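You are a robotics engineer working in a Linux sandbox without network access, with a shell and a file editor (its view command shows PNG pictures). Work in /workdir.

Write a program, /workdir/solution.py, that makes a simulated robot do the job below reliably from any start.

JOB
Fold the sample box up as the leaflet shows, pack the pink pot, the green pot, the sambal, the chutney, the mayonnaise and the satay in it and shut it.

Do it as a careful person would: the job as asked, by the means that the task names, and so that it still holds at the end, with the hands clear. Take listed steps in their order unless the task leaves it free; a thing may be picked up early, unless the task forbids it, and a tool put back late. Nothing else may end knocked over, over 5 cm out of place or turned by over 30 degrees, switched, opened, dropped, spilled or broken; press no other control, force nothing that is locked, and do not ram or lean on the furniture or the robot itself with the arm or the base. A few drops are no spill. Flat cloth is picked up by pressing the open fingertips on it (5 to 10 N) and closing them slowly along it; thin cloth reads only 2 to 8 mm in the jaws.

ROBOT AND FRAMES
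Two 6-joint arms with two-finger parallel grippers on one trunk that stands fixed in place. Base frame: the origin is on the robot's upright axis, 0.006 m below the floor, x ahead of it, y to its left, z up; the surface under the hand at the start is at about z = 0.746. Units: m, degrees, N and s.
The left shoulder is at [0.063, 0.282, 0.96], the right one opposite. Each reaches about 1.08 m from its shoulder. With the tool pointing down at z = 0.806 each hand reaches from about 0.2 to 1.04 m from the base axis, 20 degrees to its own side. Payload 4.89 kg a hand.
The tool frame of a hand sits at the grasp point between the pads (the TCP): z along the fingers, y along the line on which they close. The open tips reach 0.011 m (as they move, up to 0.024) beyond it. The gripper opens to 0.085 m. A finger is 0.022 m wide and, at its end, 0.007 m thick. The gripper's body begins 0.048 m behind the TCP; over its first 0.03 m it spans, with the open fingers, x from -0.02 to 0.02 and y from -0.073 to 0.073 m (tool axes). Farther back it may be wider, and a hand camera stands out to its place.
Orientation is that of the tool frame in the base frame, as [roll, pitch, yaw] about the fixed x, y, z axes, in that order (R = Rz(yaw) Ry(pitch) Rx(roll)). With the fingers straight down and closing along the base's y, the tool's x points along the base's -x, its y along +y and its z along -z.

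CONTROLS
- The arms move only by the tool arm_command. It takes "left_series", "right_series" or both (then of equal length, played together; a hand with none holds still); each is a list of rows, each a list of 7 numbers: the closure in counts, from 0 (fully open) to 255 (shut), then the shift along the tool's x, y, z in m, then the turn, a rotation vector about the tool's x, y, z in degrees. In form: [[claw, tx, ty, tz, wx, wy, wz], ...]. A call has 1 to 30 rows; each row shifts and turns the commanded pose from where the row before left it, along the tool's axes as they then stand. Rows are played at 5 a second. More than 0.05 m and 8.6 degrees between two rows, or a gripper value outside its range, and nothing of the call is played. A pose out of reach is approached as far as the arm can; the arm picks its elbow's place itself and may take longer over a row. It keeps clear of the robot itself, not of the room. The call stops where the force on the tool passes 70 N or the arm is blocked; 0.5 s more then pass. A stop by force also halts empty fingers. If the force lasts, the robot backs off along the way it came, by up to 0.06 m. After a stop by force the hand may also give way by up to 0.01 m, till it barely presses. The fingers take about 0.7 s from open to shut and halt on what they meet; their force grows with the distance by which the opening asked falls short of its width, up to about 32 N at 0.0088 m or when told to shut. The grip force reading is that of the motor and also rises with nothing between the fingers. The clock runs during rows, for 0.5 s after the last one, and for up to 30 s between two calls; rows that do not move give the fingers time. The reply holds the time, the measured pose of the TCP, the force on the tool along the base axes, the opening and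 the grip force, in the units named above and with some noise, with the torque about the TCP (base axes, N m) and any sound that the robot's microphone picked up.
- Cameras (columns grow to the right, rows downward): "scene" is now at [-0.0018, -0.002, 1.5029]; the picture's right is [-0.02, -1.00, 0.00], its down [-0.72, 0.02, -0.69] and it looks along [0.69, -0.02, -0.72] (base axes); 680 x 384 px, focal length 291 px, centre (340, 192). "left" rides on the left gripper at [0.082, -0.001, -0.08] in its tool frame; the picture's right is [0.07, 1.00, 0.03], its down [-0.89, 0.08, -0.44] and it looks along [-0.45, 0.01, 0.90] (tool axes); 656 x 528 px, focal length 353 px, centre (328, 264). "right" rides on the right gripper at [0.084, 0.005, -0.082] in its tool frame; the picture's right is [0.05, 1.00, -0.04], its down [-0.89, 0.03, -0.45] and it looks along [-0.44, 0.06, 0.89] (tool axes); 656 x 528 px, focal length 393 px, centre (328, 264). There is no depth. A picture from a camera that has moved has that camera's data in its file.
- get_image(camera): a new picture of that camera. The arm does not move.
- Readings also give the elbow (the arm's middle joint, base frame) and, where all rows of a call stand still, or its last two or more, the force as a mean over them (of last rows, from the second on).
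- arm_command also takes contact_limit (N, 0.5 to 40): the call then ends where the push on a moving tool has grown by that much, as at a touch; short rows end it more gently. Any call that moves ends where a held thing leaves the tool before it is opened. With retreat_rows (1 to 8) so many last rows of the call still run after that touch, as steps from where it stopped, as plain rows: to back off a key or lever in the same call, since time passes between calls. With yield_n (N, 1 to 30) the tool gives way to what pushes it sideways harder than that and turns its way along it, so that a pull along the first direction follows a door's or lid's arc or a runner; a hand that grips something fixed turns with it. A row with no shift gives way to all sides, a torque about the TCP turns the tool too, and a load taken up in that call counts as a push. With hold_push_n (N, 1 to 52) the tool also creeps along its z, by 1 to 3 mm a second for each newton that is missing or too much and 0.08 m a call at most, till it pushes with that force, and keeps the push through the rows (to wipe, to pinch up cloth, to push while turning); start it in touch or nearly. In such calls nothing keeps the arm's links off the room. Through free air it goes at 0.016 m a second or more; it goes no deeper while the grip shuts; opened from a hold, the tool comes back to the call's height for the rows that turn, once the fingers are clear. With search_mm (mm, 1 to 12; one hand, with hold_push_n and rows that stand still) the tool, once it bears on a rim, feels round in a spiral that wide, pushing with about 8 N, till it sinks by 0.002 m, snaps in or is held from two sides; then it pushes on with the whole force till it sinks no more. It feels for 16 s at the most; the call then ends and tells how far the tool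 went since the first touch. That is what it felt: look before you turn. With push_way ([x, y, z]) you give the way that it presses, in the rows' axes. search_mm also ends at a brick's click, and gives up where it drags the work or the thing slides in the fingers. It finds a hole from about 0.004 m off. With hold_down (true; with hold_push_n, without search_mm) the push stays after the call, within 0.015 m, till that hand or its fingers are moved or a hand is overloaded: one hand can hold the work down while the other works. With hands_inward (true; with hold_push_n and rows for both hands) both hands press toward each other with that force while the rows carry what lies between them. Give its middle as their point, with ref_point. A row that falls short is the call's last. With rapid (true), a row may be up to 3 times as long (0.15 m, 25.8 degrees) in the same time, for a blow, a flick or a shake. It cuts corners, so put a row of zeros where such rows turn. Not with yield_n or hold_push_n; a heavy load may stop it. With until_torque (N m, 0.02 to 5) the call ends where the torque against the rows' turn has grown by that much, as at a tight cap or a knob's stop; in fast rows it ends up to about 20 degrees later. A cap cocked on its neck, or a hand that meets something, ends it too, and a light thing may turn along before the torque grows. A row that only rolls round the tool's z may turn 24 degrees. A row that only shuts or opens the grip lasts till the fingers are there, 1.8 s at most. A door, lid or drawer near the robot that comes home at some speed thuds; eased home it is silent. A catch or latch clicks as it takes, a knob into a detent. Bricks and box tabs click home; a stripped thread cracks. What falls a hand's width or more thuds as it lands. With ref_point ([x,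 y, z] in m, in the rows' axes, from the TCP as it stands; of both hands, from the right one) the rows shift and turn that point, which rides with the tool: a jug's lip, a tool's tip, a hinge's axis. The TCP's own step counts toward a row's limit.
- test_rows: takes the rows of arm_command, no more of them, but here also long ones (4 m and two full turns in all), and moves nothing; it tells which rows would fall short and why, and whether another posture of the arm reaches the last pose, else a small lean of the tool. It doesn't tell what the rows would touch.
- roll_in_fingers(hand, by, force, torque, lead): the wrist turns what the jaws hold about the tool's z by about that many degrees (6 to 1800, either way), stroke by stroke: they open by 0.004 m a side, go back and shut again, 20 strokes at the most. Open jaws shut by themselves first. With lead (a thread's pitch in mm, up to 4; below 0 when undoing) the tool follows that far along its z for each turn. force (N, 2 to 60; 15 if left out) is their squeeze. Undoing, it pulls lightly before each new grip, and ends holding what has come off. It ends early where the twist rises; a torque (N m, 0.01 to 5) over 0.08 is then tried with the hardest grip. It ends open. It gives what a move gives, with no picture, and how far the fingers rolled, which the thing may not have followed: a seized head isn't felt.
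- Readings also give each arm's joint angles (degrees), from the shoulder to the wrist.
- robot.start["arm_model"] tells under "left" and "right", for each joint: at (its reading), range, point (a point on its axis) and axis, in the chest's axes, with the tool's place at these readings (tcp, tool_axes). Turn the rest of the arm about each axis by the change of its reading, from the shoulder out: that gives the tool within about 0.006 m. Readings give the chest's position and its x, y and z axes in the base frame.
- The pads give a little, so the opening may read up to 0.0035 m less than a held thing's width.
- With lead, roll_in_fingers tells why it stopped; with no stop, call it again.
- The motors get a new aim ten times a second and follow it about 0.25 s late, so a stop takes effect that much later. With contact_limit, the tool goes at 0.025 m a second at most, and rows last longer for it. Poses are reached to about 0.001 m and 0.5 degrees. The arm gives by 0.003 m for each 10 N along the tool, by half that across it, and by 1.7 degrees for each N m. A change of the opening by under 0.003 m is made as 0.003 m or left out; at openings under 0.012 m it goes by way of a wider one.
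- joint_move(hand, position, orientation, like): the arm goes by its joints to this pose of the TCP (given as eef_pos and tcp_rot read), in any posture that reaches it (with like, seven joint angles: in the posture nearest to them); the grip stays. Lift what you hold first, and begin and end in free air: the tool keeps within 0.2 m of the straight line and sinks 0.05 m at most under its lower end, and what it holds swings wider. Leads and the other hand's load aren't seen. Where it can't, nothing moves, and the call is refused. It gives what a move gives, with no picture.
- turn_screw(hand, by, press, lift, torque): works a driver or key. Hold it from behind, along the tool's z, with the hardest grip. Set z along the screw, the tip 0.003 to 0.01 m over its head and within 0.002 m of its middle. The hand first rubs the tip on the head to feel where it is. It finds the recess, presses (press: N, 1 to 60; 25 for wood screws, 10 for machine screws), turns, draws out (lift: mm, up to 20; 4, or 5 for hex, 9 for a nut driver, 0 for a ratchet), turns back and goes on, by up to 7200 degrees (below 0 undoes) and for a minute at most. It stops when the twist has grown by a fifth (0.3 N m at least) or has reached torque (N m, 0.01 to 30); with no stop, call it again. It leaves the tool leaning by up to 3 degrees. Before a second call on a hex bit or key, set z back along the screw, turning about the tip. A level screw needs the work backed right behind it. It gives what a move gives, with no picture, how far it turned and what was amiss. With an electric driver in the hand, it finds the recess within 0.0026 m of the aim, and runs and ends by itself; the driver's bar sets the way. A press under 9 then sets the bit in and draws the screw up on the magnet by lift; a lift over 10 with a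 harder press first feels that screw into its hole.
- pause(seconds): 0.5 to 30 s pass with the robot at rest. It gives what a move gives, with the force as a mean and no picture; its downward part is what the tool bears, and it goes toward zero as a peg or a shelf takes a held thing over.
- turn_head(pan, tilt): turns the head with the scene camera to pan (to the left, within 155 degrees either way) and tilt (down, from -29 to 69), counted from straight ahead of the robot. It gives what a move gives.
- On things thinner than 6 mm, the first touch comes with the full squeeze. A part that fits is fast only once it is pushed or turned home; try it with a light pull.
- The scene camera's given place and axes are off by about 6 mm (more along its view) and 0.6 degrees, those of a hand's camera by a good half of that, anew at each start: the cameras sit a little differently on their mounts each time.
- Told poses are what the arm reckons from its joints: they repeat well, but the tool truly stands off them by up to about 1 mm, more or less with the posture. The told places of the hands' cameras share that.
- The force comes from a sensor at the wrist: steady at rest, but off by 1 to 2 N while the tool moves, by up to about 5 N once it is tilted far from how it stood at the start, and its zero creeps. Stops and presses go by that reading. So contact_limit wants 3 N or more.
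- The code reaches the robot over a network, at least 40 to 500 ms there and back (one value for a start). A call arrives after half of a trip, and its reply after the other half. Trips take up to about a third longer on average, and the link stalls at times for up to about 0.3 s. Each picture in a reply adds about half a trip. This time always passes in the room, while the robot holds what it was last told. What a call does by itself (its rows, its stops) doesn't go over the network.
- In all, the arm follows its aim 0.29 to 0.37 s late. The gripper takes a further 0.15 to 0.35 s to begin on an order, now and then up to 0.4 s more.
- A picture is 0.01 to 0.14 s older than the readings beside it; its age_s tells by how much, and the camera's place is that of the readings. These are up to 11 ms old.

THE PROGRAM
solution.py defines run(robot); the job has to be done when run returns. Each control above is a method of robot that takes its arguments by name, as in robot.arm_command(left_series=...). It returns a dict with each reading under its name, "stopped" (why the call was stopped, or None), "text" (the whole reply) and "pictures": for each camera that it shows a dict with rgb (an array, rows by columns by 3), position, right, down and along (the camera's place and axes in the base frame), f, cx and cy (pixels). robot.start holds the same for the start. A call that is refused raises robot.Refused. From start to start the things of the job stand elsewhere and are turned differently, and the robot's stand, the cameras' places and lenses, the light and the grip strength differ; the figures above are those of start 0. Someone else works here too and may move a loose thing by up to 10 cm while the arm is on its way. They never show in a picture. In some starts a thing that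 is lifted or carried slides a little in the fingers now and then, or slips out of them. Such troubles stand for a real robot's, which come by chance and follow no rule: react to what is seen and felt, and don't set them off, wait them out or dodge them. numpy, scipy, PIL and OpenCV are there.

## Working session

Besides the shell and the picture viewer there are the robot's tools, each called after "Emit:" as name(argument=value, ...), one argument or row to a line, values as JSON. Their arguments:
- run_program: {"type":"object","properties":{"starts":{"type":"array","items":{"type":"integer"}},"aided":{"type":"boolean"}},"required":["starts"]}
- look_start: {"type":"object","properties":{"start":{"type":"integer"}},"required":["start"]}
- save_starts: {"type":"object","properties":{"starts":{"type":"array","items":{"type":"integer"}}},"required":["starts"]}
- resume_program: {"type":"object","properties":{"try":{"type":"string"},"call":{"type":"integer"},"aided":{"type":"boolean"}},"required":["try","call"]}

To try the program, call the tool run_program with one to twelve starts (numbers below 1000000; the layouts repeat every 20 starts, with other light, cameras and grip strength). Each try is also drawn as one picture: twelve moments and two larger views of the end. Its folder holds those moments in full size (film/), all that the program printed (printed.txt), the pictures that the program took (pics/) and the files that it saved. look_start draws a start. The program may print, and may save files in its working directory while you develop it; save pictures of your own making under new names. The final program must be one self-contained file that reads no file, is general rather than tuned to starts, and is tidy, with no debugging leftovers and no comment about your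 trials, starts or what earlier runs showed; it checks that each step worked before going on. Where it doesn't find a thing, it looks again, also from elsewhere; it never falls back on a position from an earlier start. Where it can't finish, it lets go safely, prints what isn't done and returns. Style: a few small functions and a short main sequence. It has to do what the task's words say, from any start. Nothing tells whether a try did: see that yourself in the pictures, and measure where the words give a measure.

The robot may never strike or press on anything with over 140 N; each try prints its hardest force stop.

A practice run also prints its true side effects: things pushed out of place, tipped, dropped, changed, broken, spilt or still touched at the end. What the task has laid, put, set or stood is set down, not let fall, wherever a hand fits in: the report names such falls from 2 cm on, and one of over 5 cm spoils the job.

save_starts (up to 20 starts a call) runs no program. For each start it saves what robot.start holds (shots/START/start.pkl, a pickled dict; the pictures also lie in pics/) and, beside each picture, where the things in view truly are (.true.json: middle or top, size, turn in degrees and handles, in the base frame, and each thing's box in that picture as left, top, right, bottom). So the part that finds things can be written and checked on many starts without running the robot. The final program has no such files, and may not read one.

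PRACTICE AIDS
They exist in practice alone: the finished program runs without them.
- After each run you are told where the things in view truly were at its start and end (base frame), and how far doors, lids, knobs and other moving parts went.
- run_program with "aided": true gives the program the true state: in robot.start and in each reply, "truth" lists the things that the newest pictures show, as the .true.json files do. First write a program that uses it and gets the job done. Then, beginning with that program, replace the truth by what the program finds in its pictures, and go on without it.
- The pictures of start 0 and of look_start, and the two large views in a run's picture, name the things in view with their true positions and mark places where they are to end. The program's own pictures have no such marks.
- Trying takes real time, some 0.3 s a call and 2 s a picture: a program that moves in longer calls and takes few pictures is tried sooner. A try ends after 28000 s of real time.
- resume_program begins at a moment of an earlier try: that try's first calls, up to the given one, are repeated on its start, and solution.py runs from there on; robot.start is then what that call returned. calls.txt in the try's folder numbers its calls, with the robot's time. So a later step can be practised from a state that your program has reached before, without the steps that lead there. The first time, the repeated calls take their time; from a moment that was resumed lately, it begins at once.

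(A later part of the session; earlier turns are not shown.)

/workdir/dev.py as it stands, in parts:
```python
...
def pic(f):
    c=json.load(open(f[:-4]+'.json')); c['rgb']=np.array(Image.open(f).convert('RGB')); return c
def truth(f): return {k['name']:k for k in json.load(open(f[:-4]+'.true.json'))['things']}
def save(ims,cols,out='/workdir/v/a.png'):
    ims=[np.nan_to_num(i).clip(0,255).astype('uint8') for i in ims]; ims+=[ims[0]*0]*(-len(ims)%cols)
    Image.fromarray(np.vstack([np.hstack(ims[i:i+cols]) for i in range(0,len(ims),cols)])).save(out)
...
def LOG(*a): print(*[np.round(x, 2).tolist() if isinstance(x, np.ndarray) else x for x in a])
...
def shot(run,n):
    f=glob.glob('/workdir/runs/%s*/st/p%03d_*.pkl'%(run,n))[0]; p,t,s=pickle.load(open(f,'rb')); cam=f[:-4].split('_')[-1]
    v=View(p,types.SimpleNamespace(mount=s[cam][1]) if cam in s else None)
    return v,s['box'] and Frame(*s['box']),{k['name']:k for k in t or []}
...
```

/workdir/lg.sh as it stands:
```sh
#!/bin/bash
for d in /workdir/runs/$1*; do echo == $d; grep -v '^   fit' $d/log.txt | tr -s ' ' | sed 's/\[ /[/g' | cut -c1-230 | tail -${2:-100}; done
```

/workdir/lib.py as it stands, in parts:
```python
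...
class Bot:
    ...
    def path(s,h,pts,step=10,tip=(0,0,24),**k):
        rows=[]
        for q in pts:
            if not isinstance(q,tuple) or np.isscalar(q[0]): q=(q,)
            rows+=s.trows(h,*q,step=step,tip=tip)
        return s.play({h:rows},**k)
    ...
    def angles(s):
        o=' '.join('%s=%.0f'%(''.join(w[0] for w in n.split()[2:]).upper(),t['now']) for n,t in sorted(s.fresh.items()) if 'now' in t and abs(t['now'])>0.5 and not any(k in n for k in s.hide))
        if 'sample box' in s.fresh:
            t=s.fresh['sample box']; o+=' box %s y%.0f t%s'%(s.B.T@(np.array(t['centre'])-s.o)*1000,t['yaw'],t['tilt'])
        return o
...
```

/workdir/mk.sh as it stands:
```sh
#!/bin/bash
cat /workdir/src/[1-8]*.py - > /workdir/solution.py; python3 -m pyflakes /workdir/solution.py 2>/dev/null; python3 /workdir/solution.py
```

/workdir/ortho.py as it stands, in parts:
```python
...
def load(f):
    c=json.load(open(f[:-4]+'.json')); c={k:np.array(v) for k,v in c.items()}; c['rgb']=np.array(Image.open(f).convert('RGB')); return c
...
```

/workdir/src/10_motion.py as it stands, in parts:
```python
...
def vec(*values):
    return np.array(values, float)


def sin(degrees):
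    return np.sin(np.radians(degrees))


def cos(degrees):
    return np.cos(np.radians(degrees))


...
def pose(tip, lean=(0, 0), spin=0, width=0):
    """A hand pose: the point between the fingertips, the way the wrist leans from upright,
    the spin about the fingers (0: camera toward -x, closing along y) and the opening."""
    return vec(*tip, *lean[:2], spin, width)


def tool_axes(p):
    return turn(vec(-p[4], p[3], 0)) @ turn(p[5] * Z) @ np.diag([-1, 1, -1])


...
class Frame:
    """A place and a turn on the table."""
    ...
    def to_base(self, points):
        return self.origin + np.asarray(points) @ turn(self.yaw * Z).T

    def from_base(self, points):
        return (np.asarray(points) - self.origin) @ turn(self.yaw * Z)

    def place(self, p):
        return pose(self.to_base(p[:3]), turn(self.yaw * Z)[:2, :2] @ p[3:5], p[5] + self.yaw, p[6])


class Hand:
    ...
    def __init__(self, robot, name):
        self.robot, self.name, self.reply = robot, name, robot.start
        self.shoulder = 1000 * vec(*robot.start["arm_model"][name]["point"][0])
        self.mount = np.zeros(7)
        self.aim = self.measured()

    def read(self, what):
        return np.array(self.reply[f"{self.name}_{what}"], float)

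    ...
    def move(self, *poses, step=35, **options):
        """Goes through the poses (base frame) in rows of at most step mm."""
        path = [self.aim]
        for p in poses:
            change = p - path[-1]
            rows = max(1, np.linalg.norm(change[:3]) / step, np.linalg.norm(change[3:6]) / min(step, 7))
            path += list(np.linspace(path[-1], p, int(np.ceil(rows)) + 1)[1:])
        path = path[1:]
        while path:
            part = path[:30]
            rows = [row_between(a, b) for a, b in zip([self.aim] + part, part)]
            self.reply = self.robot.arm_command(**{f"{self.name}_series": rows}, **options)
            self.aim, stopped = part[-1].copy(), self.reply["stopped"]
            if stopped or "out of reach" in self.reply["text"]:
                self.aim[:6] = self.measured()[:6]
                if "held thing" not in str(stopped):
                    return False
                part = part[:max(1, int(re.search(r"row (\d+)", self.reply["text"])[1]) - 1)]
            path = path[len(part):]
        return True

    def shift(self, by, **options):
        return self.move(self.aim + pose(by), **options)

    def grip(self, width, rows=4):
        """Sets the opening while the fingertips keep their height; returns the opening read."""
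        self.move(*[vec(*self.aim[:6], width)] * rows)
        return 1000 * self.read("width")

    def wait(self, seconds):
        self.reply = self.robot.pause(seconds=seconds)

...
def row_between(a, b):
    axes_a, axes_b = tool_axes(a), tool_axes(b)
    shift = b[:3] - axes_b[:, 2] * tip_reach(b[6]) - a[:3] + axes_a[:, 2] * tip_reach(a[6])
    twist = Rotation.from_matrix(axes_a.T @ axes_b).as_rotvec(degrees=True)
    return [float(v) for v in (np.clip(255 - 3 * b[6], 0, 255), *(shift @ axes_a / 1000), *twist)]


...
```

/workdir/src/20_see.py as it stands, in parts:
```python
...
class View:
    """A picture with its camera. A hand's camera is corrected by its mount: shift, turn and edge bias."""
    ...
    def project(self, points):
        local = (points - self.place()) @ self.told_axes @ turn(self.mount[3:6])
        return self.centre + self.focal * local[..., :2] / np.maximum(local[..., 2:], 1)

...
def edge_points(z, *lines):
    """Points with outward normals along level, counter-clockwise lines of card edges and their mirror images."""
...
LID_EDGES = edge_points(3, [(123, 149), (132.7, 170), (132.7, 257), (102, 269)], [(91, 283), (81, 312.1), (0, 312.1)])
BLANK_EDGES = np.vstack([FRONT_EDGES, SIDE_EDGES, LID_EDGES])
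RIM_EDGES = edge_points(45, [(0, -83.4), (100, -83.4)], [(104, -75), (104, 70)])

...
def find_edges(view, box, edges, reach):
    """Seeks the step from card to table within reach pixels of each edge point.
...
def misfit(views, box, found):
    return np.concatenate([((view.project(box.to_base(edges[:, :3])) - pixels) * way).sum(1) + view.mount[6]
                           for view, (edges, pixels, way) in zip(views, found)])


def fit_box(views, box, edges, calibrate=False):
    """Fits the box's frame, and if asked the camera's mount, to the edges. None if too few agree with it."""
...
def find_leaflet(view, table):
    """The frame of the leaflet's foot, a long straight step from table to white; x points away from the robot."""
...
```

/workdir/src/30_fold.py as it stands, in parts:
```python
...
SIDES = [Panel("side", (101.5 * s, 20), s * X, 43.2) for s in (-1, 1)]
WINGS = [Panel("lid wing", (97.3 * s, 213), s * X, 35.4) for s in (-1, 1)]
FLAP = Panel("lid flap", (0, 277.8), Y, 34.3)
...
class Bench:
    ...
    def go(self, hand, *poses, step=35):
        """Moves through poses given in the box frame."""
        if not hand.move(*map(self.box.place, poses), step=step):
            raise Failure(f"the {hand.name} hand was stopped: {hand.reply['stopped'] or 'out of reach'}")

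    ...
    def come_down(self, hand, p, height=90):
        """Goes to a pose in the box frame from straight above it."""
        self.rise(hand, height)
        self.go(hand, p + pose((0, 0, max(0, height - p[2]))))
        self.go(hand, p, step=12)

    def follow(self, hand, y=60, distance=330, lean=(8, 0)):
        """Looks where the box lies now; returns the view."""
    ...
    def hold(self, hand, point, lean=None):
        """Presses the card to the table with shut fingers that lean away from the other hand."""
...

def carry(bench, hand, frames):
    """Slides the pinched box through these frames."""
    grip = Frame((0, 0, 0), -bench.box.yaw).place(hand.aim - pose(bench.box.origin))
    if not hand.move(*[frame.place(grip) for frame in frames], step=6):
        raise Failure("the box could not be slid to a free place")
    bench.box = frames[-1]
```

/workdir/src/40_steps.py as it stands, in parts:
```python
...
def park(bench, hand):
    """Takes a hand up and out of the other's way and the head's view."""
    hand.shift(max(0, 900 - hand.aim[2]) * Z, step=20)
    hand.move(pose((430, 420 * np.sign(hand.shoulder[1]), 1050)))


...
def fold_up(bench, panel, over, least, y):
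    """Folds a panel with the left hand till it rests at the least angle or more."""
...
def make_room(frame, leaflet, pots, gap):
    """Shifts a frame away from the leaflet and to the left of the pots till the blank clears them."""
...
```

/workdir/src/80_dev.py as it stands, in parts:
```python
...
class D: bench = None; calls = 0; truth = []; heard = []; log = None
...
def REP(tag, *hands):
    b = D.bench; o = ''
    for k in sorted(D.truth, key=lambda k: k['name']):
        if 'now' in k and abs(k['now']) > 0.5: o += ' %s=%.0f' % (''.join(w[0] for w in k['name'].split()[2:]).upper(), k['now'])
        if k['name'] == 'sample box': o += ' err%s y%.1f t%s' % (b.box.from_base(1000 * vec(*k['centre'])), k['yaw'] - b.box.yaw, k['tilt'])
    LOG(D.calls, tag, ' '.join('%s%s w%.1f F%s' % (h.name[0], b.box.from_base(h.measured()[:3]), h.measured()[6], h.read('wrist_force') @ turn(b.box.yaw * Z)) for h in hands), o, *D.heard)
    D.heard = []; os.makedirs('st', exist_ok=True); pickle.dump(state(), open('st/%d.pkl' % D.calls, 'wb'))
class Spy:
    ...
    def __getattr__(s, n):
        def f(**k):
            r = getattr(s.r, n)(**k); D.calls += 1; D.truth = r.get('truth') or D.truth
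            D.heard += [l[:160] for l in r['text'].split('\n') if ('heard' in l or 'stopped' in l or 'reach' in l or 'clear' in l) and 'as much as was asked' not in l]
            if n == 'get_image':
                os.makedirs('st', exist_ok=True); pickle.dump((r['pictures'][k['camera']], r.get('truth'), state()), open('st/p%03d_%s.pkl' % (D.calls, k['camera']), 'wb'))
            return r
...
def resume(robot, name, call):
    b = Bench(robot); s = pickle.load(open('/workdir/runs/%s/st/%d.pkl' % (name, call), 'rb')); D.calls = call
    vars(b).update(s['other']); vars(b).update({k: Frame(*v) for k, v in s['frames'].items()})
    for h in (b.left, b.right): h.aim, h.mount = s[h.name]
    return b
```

Emit:
resume_program(
  try="030_start12",
  call=148,
  aided=true,
)

```text
start 12: the program ran to its end; ended at 389 s after 29 calls; force stops 0; side effects: sample box is still touched; picture: runs/031_start12/film.png
truly, at the start (base frame, m): sample box middle [0.664, 0.212, 0.739], turned 125.0 degrees; pink pot middle [0.888, -0.088, 0.752], turned -72.0 degrees; sample box inside top [0.663, 0.211, 0.741], turned 125.0 degrees; green pot middle [0.55, -0.141, 0.752], turned -129.0 degrees; sambal middle [0.815, -0.107, 0.752], turned 18.0 degrees; chutney middle [0.706, -0.082, 0.752], turned 147.0 degrees; mayonnaise middle [0.571, -0.05, 0.752], turned -165.0 degrees; satay middle [0.813, 0.002, 0.752], turned -91.0 degrees; sample box right side middle [0.594, 0.314, 0.739], turned to 0.0 degrees (shut 90.0, open 0.0); sample box right back ear middle [0.51, 0.255, 0.739], turned to 0.0 degrees (shut 90.0, open 0.0); sample box right front ear middle [0.681, 0.373, 0.739], turned to -0.0 degrees (shut 90.0, open 0.0); sample box back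 wall middle [0.579, 0.154, 0.739], turned to -0.0 degrees (shut 90.0, open 0.0); sample box front wall middle [0.749, 0.271, 0.739], turned to -0.0 degrees (shut 90.0, open 0.0); sample box wall top middle [0.77, 0.285, 0.739], turned to -0.0 degrees (shut 90.0, open 0.0); sample box right lid wing middle [0.432, 0.19, 0.739], turned to 0.0 degrees (shut 90.0, open 0.0); sample box inner wall middle [0.79, 0.299, 0.739], turned to 0.0 degrees (shut 90.0, open 0.0)
truly, at the end (base frame, m): sample box middle [0.556, 0.211, 0.739], turned 17.0 degrees; pink pot middle [0.888, -0.088, 0.752], turned -72.0 degrees; sample box inside top [0.555, 0.213, 0.741], turned 17.0 degrees; green pot middle [0.55, -0.141, 0.752], turned -129.0 degrees; sambal middle [0.815, -0.107, 0.752], turned 18.0 degrees; chutney middle [0.706, -0.082, 0.752], turned 147.0 degrees; mayonnaise middle [0.572, -0.053, 0.752], turned -164.0 degrees; satay middle [0.813, 0.002, 0.752], turned -91.0 degrees; sample box back wall middle [0.525, 0.31, 0.739], turned to 0.0 degrees (shut 90.0, open 0.0); sample box left back ear middle [0.456, 0.269, 0.761], turned to 76.8 degrees (shut 90.0, open 0.0); sample box right back ear middle [0.606, 0.315, 0.761], turned to 75.1 degrees (shut 90.0, open 0.0); sample box left side middle [0.458, 0.182, 0.761], turned to 89.1 degrees (shut 90.0, open 0.0); sample box right side middle [0.653, 0.241, 0.761], turned to 89.1 degrees (shut 90.0, open 0.0); sample box lid middle [0.497, 0.404, 0.739], turned to -0.0 degrees (shut 90.0, open 0.0); sample box inner wall middle [0.577, 0.14, 0.761], turned to 89.5 degrees (shut 90.0, open 0.0); sample box wall top middle [0.578, 0.136, 0.782], turned to 89.5 degrees (shut 90.0, open 0.0)
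truly, parts that move: sample box right side turns from 90 (shut) to 0 (open) degrees: 0 at the start, 0 to 90.1 on the way, 89.1 at the end; sample box right back ear turns from 90 (shut) to 0 (open) degrees: 0 at the start, 0 to 75.1 on the way, 75.1 at the end; sample box right front ear turns from 90 (shut) to 0 (open) degrees: -0 at the start, -0 to 129.1 on the way, 90.6 at the end; sample box back wall turns from 90 (shut) to 0 (open) degrees: -0 at the start, -0 to -0 on the way, 0 at the end; sample box front wall turns from 90 (shut) to 0 (open) degrees: -0 at the start, -0 to 90.6 on the way, 89.3 at the end; sample box wall top turns from 90 (shut) to 0 (open) degrees: -0 at the start, -0 to 98.1 on the way, 89.5 at the end; sample box right lid wing turns from 90 (shut) to 0 (open) degrees: 0 at the start, 0 to 0 on the way, 0 at the end; sample box inner wall turns from 90 (shut) to 0 (open) degrees: 0 at the start, 0 to 109.2 on the way, 89.5 at the end
```

```bash
cd /workdir && ./lg.sh 031; ls runs/031*/st | grep p.*_
```

```text
== /workdir/runs/031_start12
149 roll r[-0.3 -57.8 48.5] w15.1 F[1.9 1.3 2.8] err[0.3 -0.5 1.6] y-0.5 t0 FW=80 IW=8 LBE=77 LFE=89 LS=88 RBE=75 RFE=89 RS=88 WT=88
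150 roll r[-0.6 -67.2 48.8] w34.8 F[0.4 2.9 3.5] err[0.3 -0.5 1.6] y-0.5 t0 FW=80 IW=9 LBE=77 LFE=89 LS=88 RBE=75 RFE=89 RS=88 WT=88
151 roll r[-0.2 -77.9 48.6] w55.6 F[1.1 1.2 2.6] err[0.3 -0.5 1.6] y-0.5 t0 FW=81 IW=9 LBE=77 LFE=89 LS=88 RBE=75 RFE=89 RS=88 WT=87
152 roll r[-0.1 -77.6 38.6] w55.6 F[-0.6 1.4 8.5] err[0.3 -0.5 1.6] y-0.5 t0 FW=81 IW=20 LBE=77 LFE=89 LS=90 RBE=75 RFE=89 RS=90 WT=91
153 roll r[0.1 -70. 34.5] w35.9 F[1. -0.8 8.8] err[0.3 -0.5 1.6] y-0.5 t0 FW=84 IW=31 LBE=77 LFE=89 LS=90 RBE=75 RFE=89 RS=90 WT=87
154 roll r[0.2 -69.7 20.7] w30.8 F[0.8 1.1 8.7] err[0.3 -0.5 1.6] y-0.5 t0 FW=89 IW=47 LBE=77 LFE=90 LS=90 RBE=75 RFE=90 RS=90 WT=98
155 roll r[0.4 -70.1 15.9] w31.3 F[-2.4 0.2 21.6] err[0.3 -0.5 1.6] y-0.5 t0 FW=89 IW=58 LBE=77 LFE=90 LS=90 RBE=75 RFE=90 RS=90 WT=98
156 roll r[0.6 -73.6 17.5] w20.8 F[-3.4 -2. 22.8] err[1.3 -0.8 1.6] y-0.5 t0 FW=89 IW=59 LBE=77 LFE=90 LS=90 RBE=75 RFE=90 RS=90 WT=98
157 roll r[0.7 -75. 17.6] w18.4 F[0.3 2.5 19.2] err[1.3 -0.8 1.6] y-0.5 t0 FW=88 IW=74 LBE=77 LFE=90 LS=89 RBE=75 RFE=90 RS=89 WT=88
158 roll r[0.9 -76.8 17.5] w14.9 F[2.9 6. 6.2] err[1.3 -0.8 1.6] y-0.5 t0 FW=89 IW=93 LBE=77 LFE=90 LS=88 RBE=75 RFE=90 RS=88 WT=76
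160 shut r[0.7 -79.1 17.3] w9.2 F[3.1 2.2 7.6] err[1.3 -0.8 1.6] y-0.5 t0 FW=90 IW=109 LBE=77 LFE=90 LS=88 RBE=75 RFE=90 RS=88 WT=71
161 shut r[1. -79.2 17.2] w9.2 F[-0.4 1.9 4.3] err[1.3 -0.8 1.6] y-0.5 t0 FW=90 IW=109 LBE=77 LFE=90 LS=88 RBE=75 RFE=90 RS=88 WT=72
166 before seat r[-0.5 -77.7 52.9] w0.0 F[-0.2 -0. -0.1] err[1.3 -0.8 1.6] y-0.5 t0 FW=90 IW=103 LBE=77 LFE=90 LS=88 RBE=75 RFE=90 RS=88 WT=76
168 seat r[-0.4 -77. 46.7] w0.0 F[-2.2 -0. 7.6] err[1.3 -0.8 1.6] y-0.5 t0 FW=89 IW=98 LBE=77 LFE=90 LS=89 RBE=75 RFE=90 RS=89 WT=81 heard: click, click
170 seat r[-0.3 -76.8 46.4] w0.0 F[-4.7 -1.2 16.3] err[1.3 -0.8 1.6] y-0.5 t0 FW=90 IW=98 LBE=77 LFE=90 LS=89 RBE=75 RFE=90 RS=89 WT=81
172 seat r[-0.3 -76.3 46.1] w0.0 F[-6.1 -1. 21.5] err[1.3 -0.8 1.6] y-0.5 t0 FW=90 IW=94 LBE=77 LFE=90 LS=89 RBE=75 RFE=90 RS=89 WT=84
174 seat r[-0.3 -75.8 45.6] w0.0 F[-8. -0.1 29.7] err[1.3 -0.8 1.6] y-0.5 t0 FW=91 IW=90 LBE=77 LFE=91 LS=89 RBE=75 RFE=91 RS=89 WT=89
177 seated r[-0.6 -74.9 210. ] w0.0 F[0.9 0.5 -0.3] err[-0.3 -0.9 1.6] y0.0 t0 FW=89 IW=90 LBE=77 LFE=90 LS=89 RBE=75 RS=89 WT=90
p160_right.pkl
p166_right.pkl
p168_right.pkl
p170_right.pkl
p172_right.pkl
p174_right.pkl
p177_right.pkl
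```

```bash
cd /workdir && cat >> dev.py <<'E'

def tbox(t):
    k=t['sample box']; return Frame((*(1000*vec(*k['centre'][:2])),1000*k['centre'][2]-1.6),k['yaw'])
def draw(v,pts,im=None,col=(0,255,0)):
    im=v.rgb.copy() if im is None else im
    for u in v.project(pts): cv2.circle(im,tuple(np.rint(u*16).astype(int).tolist()),8,col,-1,cv2.LINE_8,4)
    return im
E
python3 -c "
exec(open('dev.py').read())
v,b,t=shot('031',177); T=tbox(t)
f=fit_box([v],b,RIM_EDGES); print(T.from_base(f.origin),f.yaw-T.yaw, T.from_base(b.origin))
save([draw(v,b.to_base(RIM_EDGES[:,:3])),shot('030',144)[0].rgb],2)"
```

```text
   fit [555.61, 211.49, 16.98] [0.45, 1.0]
[-0.23  0.58  0.02] -0.024386311148962392 [-2.24  1.1   0.02]
```

View /workdir/v/a.png

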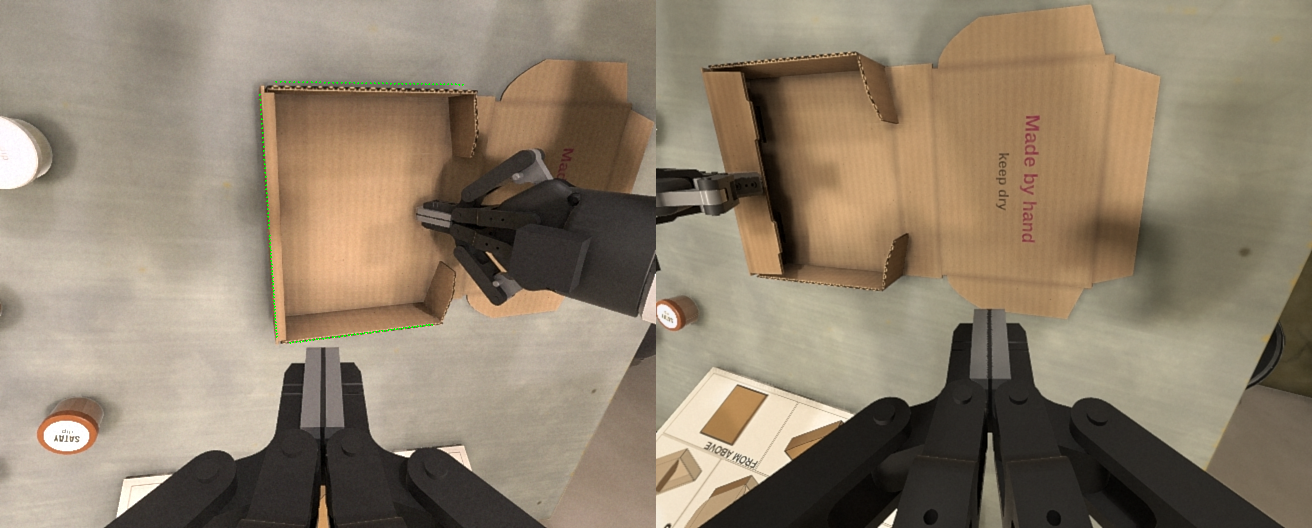

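```bash
cd /workdir && python3 -c "
exec(open('dev.py').read())
v,b,t=shot('031',177); T=tbox(t)
e,p,w=find_edges(v,T,RIM_EDGES,4); m=misfit([v],T,[(e,p,w)])
for k,s in (('near',e[:,3]<-.5),('far',e[:,3]>.5),('front',e[:,4]<-.5)): print(k,s.sum(),np.round(m[s][::3],1))
print(T.from_base(v.place()),v.mount)
im=draw(v,T.to_base(RIM_EDGES[::3,:3]))
save([cv2.resize(im[60:130,240:500],None,fx=4,fy=4,interpolation=cv2.INTER_CUBIC),cv2.resize(im[290:360,240:500],None,fx=4,fy=4,interpolation=cv2.INTER_CUBIC)],1)"
```

```text
near 47 [-0.4  0.3  2.4  2.8  2.7 -0.3 -0.1  2.6  2.4  2.4 -0.2 -0.5  2.7  2.2  2.2  2.3]
far 47 [1.6 1.7 1.6 0.2 1.8 2.  1.9 1.7 0.6 0.3 1.6 1.7 1.6 1.9 1.9 1.5]
front 64 [0.5 0.9 0.7 0.8 0.7 0.6 0.4 0.4 0.8 0.7 0.9 0.2 0.6 1.  0.9 1.1 0.9 1.  1.1 1.2 0.8 0.7]
[-84.35 -94.8  313.03] [-1.89 -2.03  0.77  0.22 -0.22  0.   -0.56]
```

View /workdir/v/a.png

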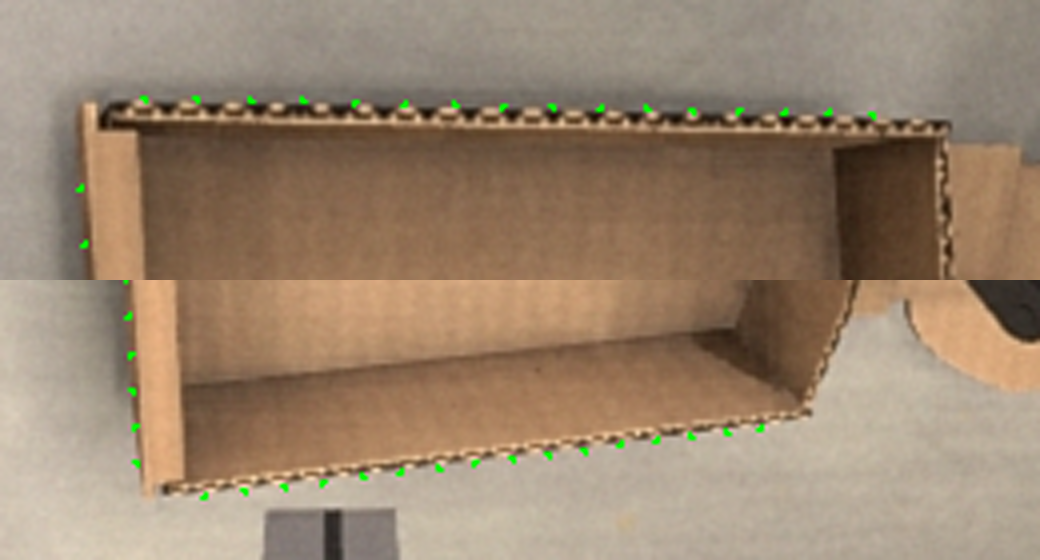

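```bash
cd /workdir && python3 - <<'E'
s=open('src/20_see.py').read()
s=s.replace("edge_points(45, [(0, -83.4), (100, -83.4)], [(104, -75), (104, 70)])","edge_points(45, [(0, -83), (100, -83)], [(102.6, -75), (102.6, 75)])")
open('src/20_see.py','w').write(s)
s=open('src/10_motion.py').read()
s=s.replace("""        self.mount = np.zeros(7)
""","""        self.mount, self.clicks = np.zeros(7), 0
""")
s=s.replace("""            self.aim, stopped = part[-1].copy(), self.reply["stopped"]
""","""            self.aim, stopped = part[-1].copy(), self.reply["stopped"]
            self.clicks += "".join(re.findall("heard:.*", self.reply["text"])).count("click")
""")
open('src/10_motion.py','w').write(s)
s=open('src/30_fold.py').read()
s=s.replace('''(97.3 * s, 213)''','''(97.3 * s, 218)''')
s=s.replace('''def carry(bench''','''def lid_point(wall, lid, along, out=1.5):
    """A point of the lid, so far along it and out from it, with the back wall and the lid folded by these angles."""
    angle = wall + lid
    return vec(0, 81.5 + 43 * cos(wall) + along * cos(angle) + out * sin(angle),
               1.5 + 43 * sin(wall) + along * sin(angle) - out * cos(angle))


def behind_lid(wall, lid, along, lean):
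    """The shut fingers against the lid's outside: with their tips, or with their flank under its edge."""
    p = pose(lid_point(wall, lid, along), lean * Y, -90)
    if wall + lid < 90 - lean:
        p[:3] = lid_point(wall, lid, 154.5) + (154.5 - along) * tool_axes(p)[:, 2]
    return p + pose(11 * tool_axes(p)[:, 0])


def on_front_wall(lean, height):
    """The shut fingers over the front wall's top, their flank flush with its inside."""
    return pose((0, -83 + 2.5 * cos(lean), 46 + 2.5 * sin(lean) + height), -lean * Y, 90)


RAISING = [behind_lid(wall, 5, np.interp(wall, (45, 90), (138, 40)), np.interp(wall, (20, 50), (30, 45)))
           for wall in range(5, 91, 5)]


def carry(bench''')
open('src/30_fold.py','w').write(s)
s=open('src/40_steps.py').read()
s+='''def fold_lid_edges(bench):
    left, right = bench.left, bench.right
    park(bench, left)
    bench.edges = np.vstack([RIM_EDGES, LID_EDGES])
    bench.hold(right, (0, 180))
    bench.follow(left, 150)
    for panel in WINGS:
        fold_up(bench, panel, 155, 86, 150)
    fold_up(bench, FLAP, 140, 72, 150)


def raise_back(bench):
    left, right = bench.left, bench.right
    bench.edges = RIM_EDGES
    park(bench, left)
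    bench.come_down(right, on_front_wall(30, 8))
    bench.go(right, on_front_wall(30, -7), step=3)
    bench.come_down(left, pose((0, 280, 20), 5 * Y, 0, 40))
    REP("pinch %.1f" % left.grip(0, 7), left, right)  #DEV
    lift = [pose(lid_point(a, 4, 155, -18.5), (5 - 1.15 * a) * Y) for a in range(3, 49, 3)]
    bench.go(left, *lift, step=12)
    REP("lift", left)  #DEV
    bench.go(left, *lift[:3:-1], step=12)
    left.grip(30)
    left.shift(-50 * tool_axes(left.aim)[:, 2])
    REP("released", left)  #DEV
    bench.come_down(left, RAISING[0] + pose(25 * Y), 130)
    for i in range(0, 18, 3):
        bench.go(left, *RAISING[i:i + 3], step=16)
        REP("raising", left)  #DEV
    left.wait(8)
    bench.go(left, *RAISING[::-1], RAISING[0] + pose(25 * Y), step=16)
    REP("raised", left)  #DEV
    park(bench, left)
    bench.follow(right, 0, lean=(0, -12))
    REP("followed", right)  #DEV


'''
open('src/40_steps.py','w').write(s)
E
./mk.sh <<'E'
def run(robot):
    b=resume(robot,"031_start12",177)
    fold_lid_edges(b); raise_back(b)
E
```

```text
(no output)
```

Emit:
resume_program(
  try="031_start12",
  call=177,
  aided=true,
)

```text
start 12: the program crashed; ended at 422 s after 15 calls; force stops 0; side effects: sample box lid is still touched; picture: runs/032_start12/film.png
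truly, at the start (base frame, m): sample box middle [0.664, 0.212, 0.739], turned 125.0 degrees; pink pot middle [0.888, -0.088, 0.752], turned -72.0 degrees; sample box inside top [0.663, 0.211, 0.741], turned 125.0 degrees; green pot middle [0.55, -0.141, 0.752], turned -129.0 degrees; sambal middle [0.815, -0.107, 0.752], turned 18.0 degrees; chutney middle [0.706, -0.082, 0.752], turned 147.0 degrees; mayonnaise middle [0.571, -0.05, 0.752], turned -165.0 degrees; satay middle [0.813, 0.002, 0.752], turned -91.0 degrees; sample box right side middle [0.594, 0.314, 0.739], turned to 0.0 degrees (shut 90.0, open 0.0); sample box right back ear middle [0.51, 0.255, 0.739], turned to 0.0 degrees (shut 90.0, open 0.0); sample box right front ear middle [0.681, 0.373, 0.739], turned to -0.0 degrees (shut 90.0, open 0.0); sample box back wall middle [0.579, 0.154, 0.739], turned to -0.0 degrees (shut 90.0, open 0.0); sample box front wall middle [0.749, 0.271, 0.739], turned to -0.0 degrees (shut 90.0, open 0.0); sample box wall top middle [0.77, 0.285, 0.739], turned to -0.0 degrees (shut 90.0, open 0.0); sample box right lid wing middle [0.432, 0.19, 0.739], turned to 0.0 degrees (shut 90.0, open 0.0); sample box inner wall middle [0.79, 0.299, 0.739], turned to 0.0 degrees (shut 90.0, open 0.0)
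truly, at the end (base frame, m): sample box middle [0.557, 0.212, 0.739], turned 17.0 degrees; pink pot middle [0.888, -0.088, 0.752], turned -72.0 degrees; sample box inside top [0.556, 0.214, 0.741], turned 17.0 degrees; sambal middle [0.815, -0.107, 0.752], turned 18.0 degrees; sample box left lid wing middle [0.39, 0.375, 0.739], turned to 0.2 degrees (shut 90.0, open 0.0); sample box lid middle [0.499, 0.405, 0.739], turned to 0.0 degrees (shut 90.0, open 0.0); sample box back wall middle [0.527, 0.311, 0.739], turned to -0.0 degrees (shut 90.0, open 0.0); sample box right back ear middle [0.607, 0.316, 0.761], turned to 75.1 degrees (shut 90.0, open 0.0); sample box left back ear middle [0.458, 0.27, 0.761], turned to 76.7 degrees (shut 90.0, open 0.0); sample box right lid wing middle [0.607, 0.44, 0.739], turned to 0.1 degrees (shut 90.0, open 0.0); sample box lid flap middle [0.472, 0.495, 0.739], turned to 0.0 degrees (shut 90.0, open 0.0); sample box left side middle [0.459, 0.183, 0.761], turned to 89.1 degrees (shut 90.0, open 0.0); sample box right side middle [0.654, 0.242, 0.761], turned to 89.1 degrees (shut 90.0, open 0.0); sample box inner wall middle [0.578, 0.141, 0.761], turned to 89.5 degrees (shut 90.0, open 0.0); sample box wall top middle [0.579, 0.137, 0.782], turned to 89.5 degrees (shut 90.0, open 0.0); sample box left front ear middle [0.507, 0.116, 0.761], turned to 89.5 degrees (shut 90.0, open 0.0)
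truly, parts that move: sample box right side turns from 90 (shut) to 0 (open) degrees: 0 at the start, 0 to 90.1 on the way, 89.1 at the end; sample box right back ear turns from 90 (shut) to 0 (open) degrees: 0 at the start, 0 to 75.1 on the way, 75.1 at the end; sample box right front ear turns from 90 (shut) to 0 (open) degrees: -0 at the start, -0 to 90.6 on the way, 89.5 at the end; sample box back wall turns from 90 (shut) to 0 (open) degrees: -0 at the start, -0 to -0 on the way, -0 at the end; sample box front wall turns from 90 (shut) to 0 (open) degrees: -0 at the start, -0 to 90.6 on the way, 89.3 at the end; sample box wall top turns from 90 (shut) to 0 (open) degrees: -0 at the start, -0 to 98.1 on the way, 89.5 at the end; sample box right lid wing turns from 90 (shut) to 0 (open) degrees: 0 at the start, 0 to 0.1 on the way, 0.1 at the end; sample box inner wall turns from 90 (shut) to 0 (open) degrees: 0 at the start, 0 to 109.2 on the way, 89.5 at the end
Traceback (most recent call last):
  File "solution.py", line 715, in run
    fold_lid_edges(b); raise_back(b)
    ~~~~~~~~~~~~~~^^^
  File "solution.py", line 644, in fold_lid_edges
    fold_up(bench, panel, 155, 86, 150)
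    ~~~~~~~^^^^^^^^^^^^^^^^^^^^^^^^^^^^
  File "solution.py", line 525, in fold_up
    prise(bench, hand, panel, 8 + 2 * attempt)
    ~~~~~^^^^^^^^^^^^^^^^^^^^^^^^^^^^^^^^^^^^^
  File "solution.py", line 413, in prise
    bench.go(hand, panel.pad(edge + 8, radius * sin(55) + 2, 20), panel.pad(edge + 8, 2, 20), step=8)
    ~~~~~~~~^^^^^^^^^^^^^^^^^^^^^^^^^^^^^^^^^^^^^^^^^^^^^^^^^^^^^^^^^^^^^^^^^^^^^^^^^^^^^^^^^^^^^^^^^
  File "solution.py", line 371, in go
    raise Failure(f"the {hand.name} hand was stopped: {hand.reply['stopped'] or 'out of reach'}")
<run_path>.Failure: the left hand was stopped: out of reach
```

```bash
cd /workdir && sed -i "s/| cut -c1-230/| sed -E \"s\/ (\${HIDE:-XXX})=-?[0-9]+\/\/g\" | cut -c1-230/" lg.sh; HIDE='FW|IW|LFE|RFE|LS|RS|WT' ./lg.sh 032; ls runs/032*/st | grep p.*_
```

```text
== /workdir/runs/032_start12
183 hold r[-1.3 179. 7.6] w0.0 F[-7.8 -3.5 33.4] err[-1.9 0.6 1.6] y0.0 t0 LBE=77 RBE=75
190 pushed l[-101.6 220.3 3.3] w55.1 F[-9.2 3.9 2. ] err[0.7 -1.3 1.6] y-0.3 t0 LBE=77 RBE=75
191 lifted l[-100.1 220.5 11.3] w55.1 F[-10.6 3.5 -1.1] err[1.7 -1.6 1.6] y-0.3 t0 LBE=77 LLW=7 RBE=75
p186_left.pkl
```

```bash
cd /workdir && cat runs/032*/log.txt | cut -c1-400; cat runs/032*/printed.txt | head; sed -i 's/D.heard += \[l\[:160\]/D.heard += [l[:300]/' src/80_dev.py; cat >> src/80_dev.py <<'E'
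def guard(f):
    def g(robot):
        try: f(robot)
        except Failure as e:
            import traceback; REP('FAIL %s %s' % (e, [x.name for x in traceback.extract_tb(e.__traceback__)][2:]), D.bench.left, D.bench.right); LOG(D.bench.left.reply['text'][:0])
    return g

E
python3 -c "
exec(open('dev.py').read())
im=Image.open('runs/032_start12/film.png'); print(im.size); im.resize((im.size[0]*2//3,im.size[1]*2//3)).save('v/a.png')"
```

```text
183 hold r[ -1.3 179.    7.6] w0.0 F[-7.8 -3.5 33.4]  err[-1.9  0.6  1.6] y0.0 t0 IW=90 LBE=77 LS=89 RBE=75 RS=89
   fit [554.93, 213.04, 17.27] [0.69, 0.53]
190  pushed l[-101.6  220.3    3.3] w55.1 F[-9.2  3.9  2. ]  err[ 0.7 -1.3  1.6] y-0.3 t0 IW=90 LBE=77 LS=89 RBE=75 RS=89
191  lifted l[-100.1  220.5   11.3] w55.1 F[-10.6   3.5  -1.1]  err[ 1.7 -1.6  1.6] y-0.3 t0 IW=90 LBE=77 LLW=7 LS=89 RBE=75 RS=89
Traceback (most recent call last):
  File "solution.py", line 715, in run
    fold_lid_edges(b); raise_back(b)
    ~~~~~~~~~~~~~~^^^
  File "solution.py", line 644, in fold_lid_edges
    fold_up(bench, panel, 155, 86, 150)
(1280, 1000)
```

View /workdir/v/a.png

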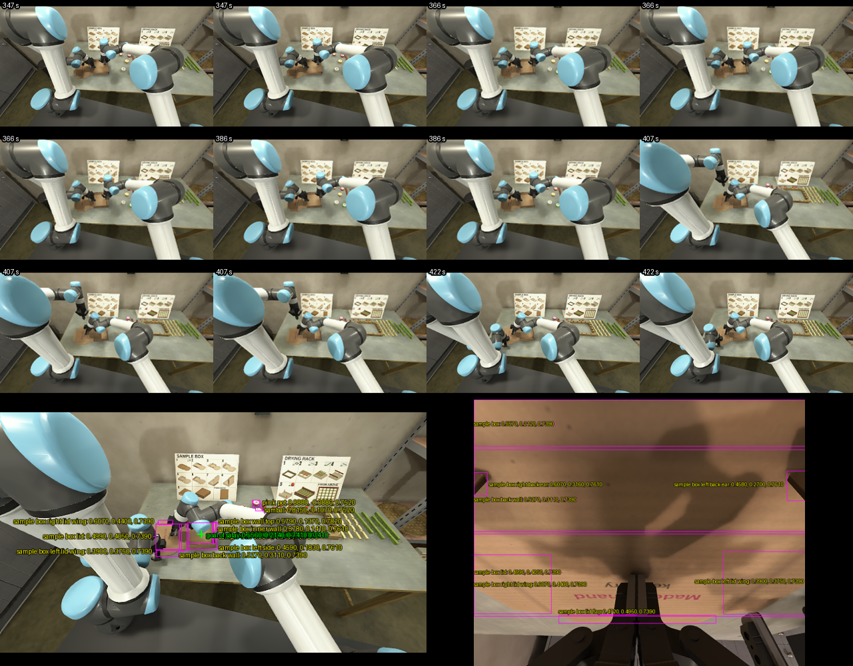

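```bash
cd /workdir && cat ik.py | head -40; ./mk.sh <<'E'
def run(robot):
    b=resume(robot,"032_start12",183); h=b.left
    LOG(h.shoulder, b.right.shoulder, robot.start['arm_model']['left']['range'])
    first=True
    for spin in (-73,17,107):
      for lean in (0,7,14,21):
        o=''
        for x in range(270,451,20):
            p=pose((x,400,750),(-lean*.95,-lean*.3),spin,55)
            m=pose((500,400,800),(0,0),spin,55)
            t=robot.test_rows(left_series=[row_between(h.aim,m),row_between(m,p)])['text']
            ok='short' not in t and 'reach' not in t
            if first or (x==450 and lean==0 and spin==17): LOG(t[:600]); first=False
            o+=' %d:%s'%(x,len(t))
        LOG(spin,lean,o)
E
```

```text
import pickle,numpy as np
from scipy.spatial.transform import Rotation as Rot
from scipy.optimize import least_squares
M=pickle.load(open('/workdir/shots/6/start.pkl','rb'))['arm_model']
def fk(h,q):
    m=M[h]; Rm=np.eye(3); t=np.zeros(3); pts=[]
    for i in range(7):
        if i==2: continue
        a=np.array(m['axis'][i]); p=np.array(m['point'][i]); r=Rot.from_rotvec(a*np.radians(q[i]-m['at'][i])).as_matrix()
        pts.append(Rm@p+t+[0,0,.96]); t=t+Rm@(p-r@p); Rm=Rm@r
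    return Rm@np.array(m['tcp'])+t+[0,0,.96],Rm@np.array(m['tool_axes']).T,pts
def ik(h,p,R,q0=None):
    m=M[h]; ix=[0,1,3,4,5,6]; lo,hi=np.array(m['range'])[ix].T
    def f(x):
        P,Q,_=fk(h,np.insert(x,2,0)); return np.r_[(P-p)*1000,Rot.from_matrix(Q.T@R).as_rotvec()*300]
    x0=np.array([20,40,70,100,90,20.]) if q0 is None else q0
    r=least_squares(f,x0,bounds=(lo,hi)); return r.x,np.linalg.norm(r.fun)
if __name__=='__main__':
    from lib import lean,X,Y,Z
    for t in (0,15,28,40):
        for nm,u,x in (('-Y',-Y,-Y),('-Y,x-X',-Y,-X),('own',np.array([-.5,-.866,0]),np.array([-.5,-.866,0]))):
            o=[]
            for y in (.25,.3,.35,.4,.45,.5,.55):
                R=lean(u,t,x); p=np.array([.52,y,.745])-R[:,2]*.024
                q,e=ik('right',p,R); o.append('%.2f:%s'%(np.hypot(.46,y+.42),'e%3.0f'%q[2] if e<1 else ' -- '))
            print(t,nm,' '.join(o))
    for t in (0,10,20,30):
        o=[]
        for x in (.85,.9,.95,1.0,1.05):
            u=np.array([.06-x,-.42,0]);d=np.linalg.norm(u);u/=d
            R=lean(u,t,u); q,e=ik('right',np.array([x,0,.765]),R); o.append('%.2f:%s'%(d,'e%3.0f'%q[2] if e<1 else ' -- '))
        print('pot',t,' '.join(o))
```

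Emit:
resume_program(
  try="032_start12",
  call=183,
  aided=true,
)

```text
start 12: the program ran to its end; ended at 412 s after 120 calls; force stops 0; side effects: sample box lid is still touched; picture: runs/033_start12/film.png
truly, at the start (base frame, m): sample box middle [0.664, 0.212, 0.739], turned 125.0 degrees; pink pot middle [0.888, -0.088, 0.752], turned -72.0 degrees; sample box inside top [0.663, 0.211, 0.741], turned 125.0 degrees; green pot middle [0.55, -0.141, 0.752], turned -129.0 degrees; sambal middle [0.815, -0.107, 0.752], turned 18.0 degrees; chutney middle [0.706, -0.082, 0.752], turned 147.0 degrees; mayonnaise middle [0.571, -0.05, 0.752], turned -165.0 degrees; satay middle [0.813, 0.002, 0.752], turned -91.0 degrees; sample box right side middle [0.594, 0.314, 0.739], turned to 0.0 degrees (shut 90.0, open 0.0); sample box right back ear middle [0.51, 0.255, 0.739], turned to 0.0 degrees (shut 90.0, open 0.0); sample box right front ear middle [0.681, 0.373, 0.739], turned to -0.0 degrees (shut 90.0, open 0.0); sample box back wall middle [0.579, 0.154, 0.739], turned to -0.0 degrees (shut 90.0, open 0.0); sample box front wall middle [0.749, 0.271, 0.739], turned to -0.0 degrees (shut 90.0, open 0.0); sample box wall top middle [0.77, 0.285, 0.739], turned to -0.0 degrees (shut 90.0, open 0.0); sample box right lid wing middle [0.432, 0.19, 0.739], turned to 0.0 degrees (shut 90.0, open 0.0); sample box inner wall middle [0.79, 0.299, 0.739], turned to 0.0 degrees (shut 90.0, open 0.0)
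truly, at the end (base frame, m): sample box middle [0.554, 0.212, 0.739], turned 17.0 degrees; pink pot middle [0.888, -0.088, 0.752], turned -72.0 degrees; sample box inside top [0.554, 0.213, 0.741], turned 17.0 degrees; sample box lid middle [0.496, 0.404, 0.739], turned to 0.0 degrees (shut 90.0, open 0.0); sample box back wall middle [0.524, 0.311, 0.739], turned to -0.0 degrees (shut 90.0, open 0.0); sample box right back ear middle [0.605, 0.315, 0.761], turned to 75.1 degrees (shut 90.0, open 0.0); sample box left back ear middle [0.455, 0.269, 0.761], turned to 76.8 degrees (shut 90.0, open 0.0); sample box right lid wing middle [0.603, 0.44, 0.739], turned to 0.1 degrees (shut 90.0, open 0.0); sample box left lid wing middle [0.386, 0.374, 0.739], turned to 0.1 degrees (shut 90.0, open 0.0); sample box lid flap middle [0.468, 0.494, 0.739], turned to 0.0 degrees (shut 90.0, open 0.0); sample box right side middle [0.652, 0.241, 0.761], turned to 89.1 degrees (shut 90.0, open 0.0); sample box left side middle [0.457, 0.182, 0.761], turned to 89.1 degrees (shut 90.0, open 0.0); sample box inner wall middle [0.576, 0.14, 0.761], turned to 89.5 degrees (shut 90.0, open 0.0); sample box wall top middle [0.577, 0.137, 0.782], turned to 89.5 degrees (shut 90.0, open 0.0); sample box right front ear middle [0.649, 0.159, 0.761], turned to 89.5 degrees (shut 90.0, open 0.0); sample box left front ear middle [0.506, 0.115, 0.761], turned to 89.5 degrees (shut 90.0, open 0.0)
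truly, parts that move: sample box right side turns from 90 (shut) to 0 (open) degrees: 0 at the start, 0 to 89.1 on the way, 89.1 at the end; sample box right back ear turns from 90 (shut) to 0 (open) degrees: 0 at the start, 0 to 75.1 on the way, 75.1 at the end; sample box right front ear turns from 90 (shut) to 0 (open) degrees: -0 at the start, -0 to 89.5 on the way, 89.5 at the end; sample box back wall turns from 90 (shut) to 0 (open) degrees: -0 at the start, -0 to -0 on the way, -0 at the end; sample box front wall turns from 90 (shut) to 0 (open) degrees: -0 at the start, -0 to 89.3 on the way, 89.3 at the end; sample box wall top turns from 90 (shut) to 0 (open) degrees: -0 at the start, -0 to 89.5 on the way, 89.5 at the end; sample box right lid wing turns from 90 (shut) to 0 (open) degrees: 0 at the start, 0 to 0.1 on the way, 0.1 at the end; sample box inner wall turns from 90 (shut) to 0 (open) degrees: 0 at the start, 0 to 89.5 on the way, 89.5 at the end
```

```bash
cd /workdir && cat runs/033*/log.txt
```

```text
[60.0, 420.0, 0.0] [60.0, -420.0, 0.0] [[-170.0, 170.0], [-95.0, 112.0], [0.0, 0.0], [2.0, 164.0], [-66.0, 273.0], [-170.0, 170.0], [-175.0, 175.0]]
left hand would fall short: row 2 (row 2: the arm would meet the robot's body; short by 0.063 m and 0.0 degrees; another posture of the arm reaches the last pose)
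-73 0  270:162 290:162 310:241 330:241 350:21 370:21 390:21 410:21 430:21 450:21
-73 7  270:241 290:162 310:162 330:162 350:241 370:21 390:21 410:21 430:21 450:21
-73 14  270:241 290:241 310:162 330:162 350:162 370:241 390:241 410:21 430:21 450:21
-73 21  270:241 290:239 310:241 330:241 350:162 370:161 390:162 410:241 430:21 450:21
every row is in reach
17 0  270:162 290:162 310:242 330:241 350:21 370:21 390:21 410:21 430:21 450:21
17 7  270:242 290:162 310:162 330:162 350:243 370:21 390:21 410:21 430:21 450:21
17 14  270:241 290:242 310:162 330:162 350:162 370:243 390:242 410:21 430:21 450:21
17 21  270:241 290:239 310:242 330:242 350:162 370:161 390:162 410:243 430:21 450:21
107 0  270:163 290:163 310:242 330:242 350:163 370:163 390:163 410:163 430:163 450:163
107 7  270:242 290:163 310:163 330:163 350:242 370:163 390:163 410:163 430:163 450:163
107 14  270:242 290:243 310:163 330:163 350:163 370:242 390:242 410:163 430:163 450:163
107 21  270:241 290:242 310:243 330:243 350:163 370:163 390:163 410:242 430:163 450:163
```

```bash
cd /workdir && cat > t_layout.py <<'E'
exec(open('dev.py').read())
import os
if not os.path.exists('v/lay.pkl'):
    L=[]
    for s in range(20):
        f='shots/%d/pics/000_scene.png'%s; v=View(pic(f)); t=truth(f); T=tbox(t)
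        lf=find_leaflet(v,T.origin[2]); pots=np.array([1000*vec(*k['centre']) for n,k in t.items() if n in('pink pot','green pot','sambal','chutney','mayonnaise','satay')])
        L.append((lf.origin,lf.yaw,T.origin,T.yaw,pots))
    pickle.dump(L,open('v/lay.pkl','wb'))
L=pickle.load(open('v/lay.pkl','rb'))
for s,(lo,ly,bo,by,pots) in enumerate(L):
    leaflet=Frame(lo,ly); o=''
    for d,dy in ((320,8),(270,0)):
        place = leaflet.to_base(-d * X); place += (110 - place[1]) * vec(-np.tan(np.radians(leaflet.yaw)), 1, 0)
        g=make_room(Frame(place, leaflet.yaw + dy), leaflet, pots, 50)
        D_=lambda p,sh: np.linalg.norm((g.to_base(vec(*p,0))-sh)[:2])
        o+=' | goal %4.0f %4.0f wing %3.0f side %3.0f Rhold %4.0f'%(*g.origin[:2],D_((-110,218),vec(60,420,0)),D_((-125,20),vec(60,420,0)),D_((0,180),vec(60,-420,0)))
    print(s,'leaflet %4.0f %4.0f %3d box %4.0f %4.0f %4.0f'%(*lo[:2],ly,*bo[:2],by),len(pots),o)
E
python3 t_layout.py
```

```text
0 leaflet  862  232   6 box  673  187   16 6  | goal  541  226 wing 321 side 409 Rhold  930 | goal  590  235 wing 399 side 441 Rhold  979
1 leaflet  862  276  -2 box  548  305   32 6  | goal  544  332 wing 371 side 366 Rhold 1041 | goal  594  335 wing 453 side 414 Rhold 1080
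2 leaflet  874  264   0 box  681  310   27 6  | goal  554  308 wing 366 side 383 Rhold 1020 | goal  604  299 wing 445 side 431 Rhold 1051
3 leaflet  882  260   8 box  676  171    0 6  | goal  571  175 wing 351 side 465 Rhold  896 | goal  620  181 wing 423 side 494 Rhold  946
4 leaflet  890  140  -6 box  602  163   19 6  | goal  578  235 wing 402 side 427 Rhold  980 | goal  626  214 wing 480 side 476 Rhold 1002
5 leaflet  778  172  -5 box  565  196   73 6  | goal  461  215 wing 279 side 335 Rhold  903 | goal  513  241 wing 366 side 362 Rhold  963
6 leaflet  874   64   1 box  562  142    9 6  | goal  552  170 wing 353 side 443 Rhold  897 | goal  602  185 wing 428 side 470 Rhold  952
7 leaflet  790  224   0 box  503  216   22 6  | goal  470  269 wing 275 side 320 Rhold  949 | goal  520  263 wing 355 side 362 Rhold  978
8 leaflet  918  -12  -5 box  718   69   11 6  | goal  608  116 wing 437 side 512 Rhold  896 | goal  658  116 wing 513 side 548 Rhold  943
9 leaflet  898  128  -7 box  585  188   94 6  | goal  590  244 wing 418 side 434 Rhold  995 | goal  644  274 wing 508 side 475 Rhold 1062
10 leaflet  850  236   0 box  626  285    0 6  | goal  530  335 wing 350 side 353 Rhold 1034 | goal  580  332 wing 430 side 401 Rhold 1067
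11 leaflet  910  168  -6 box  695  145   -3 6  | goal  592  205 wing 415 side 453 Rhold  962 | goal  642  205 wing 496 side 495 Rhold 1004
12 leaflet  870  256  10 box  664  212  125 6  | goal  553  210 wing 323 side 434 Rhold  913 | goal  602  222 wing 396 side 461 Rhold  966
13 leaflet  902  180  -9 box  638  249   94 6  | goal  600  320 wing 450 side 423 Rhold 1069 | goal  652  326 wing 536 side 475 Rhold 1113
14 leaflet  970  236  11 box  672  160    1 6  | goal  650  207 wing 417 side 521 Rhold  958 | goal  693  245 wing 484 side 537 Rhold 1033
15 leaflet  882  228  -1 box  701  205   -6 6  | goal  562  218 wing 366 side 424 Rhold  947 | goal  612  224 wing 446 side 461 Rhold  993
16 leaflet  874  244   9 box  559  165   43 6  | goal  555  211 wing 328 side 434 Rhold  917 | goal  600  246 wing 398 side 449 Rhold  987
17 leaflet  930   48  -3 box  750   87  -11 6  | goal  614  134 wing 433 side 510 Rhold  910 | goal  664  122 wing 511 side 551 Rhold  947
18 leaflet  910   36  -2 box  695   55   86 6  | goal  592  113 wing 413 side 505 Rhold  878 | goal  642  110 wing 488 side 540 Rhold  922
19 leaflet  926   24  -6 box  731   32   10 6  | goal  613  110 wing 446 side 519 Rhold  896 | goal  664  110 wing 523 side 555 Rhold  943
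```

```bash
cd /workdir && python3 -c "
exec(open('dev.py').read())
fs=sorted(glob.glob('runs/002_start0/pics/*_left.png'))[1:7]; V=[View(pic(f)) for f in fs]
def tri(*o): 
    r=least_squares(lambda p:np.concatenate([V[i].project(p)-u for i,u in o]),vec(950,250,900)); return r.x,r.cost
print(tri((1,(525,332)),(2,(476,288))), tri((1,(110,304)),(3,(110,304)),(4,(156,274))) , tri((1,(110,304)),(4,(156,274))))
for u in ((77,180),(543,180)): print(least_squares(lambda p:V[0].project(vec(*p,746))-u,vec(900,250)).x)
"
```

```text
(array([1008.02,  436.71, 1010.6 ]), np.float64(0.14999939465084666)) (array([2576.81, -776.26,  827.86]), np.float64(558.5897360133764)) (array([1051.83,   11.55, 1010.52]), np.float64(0.07453482955150346))
[900.4   -5.54]
[858.95 425.59]
```

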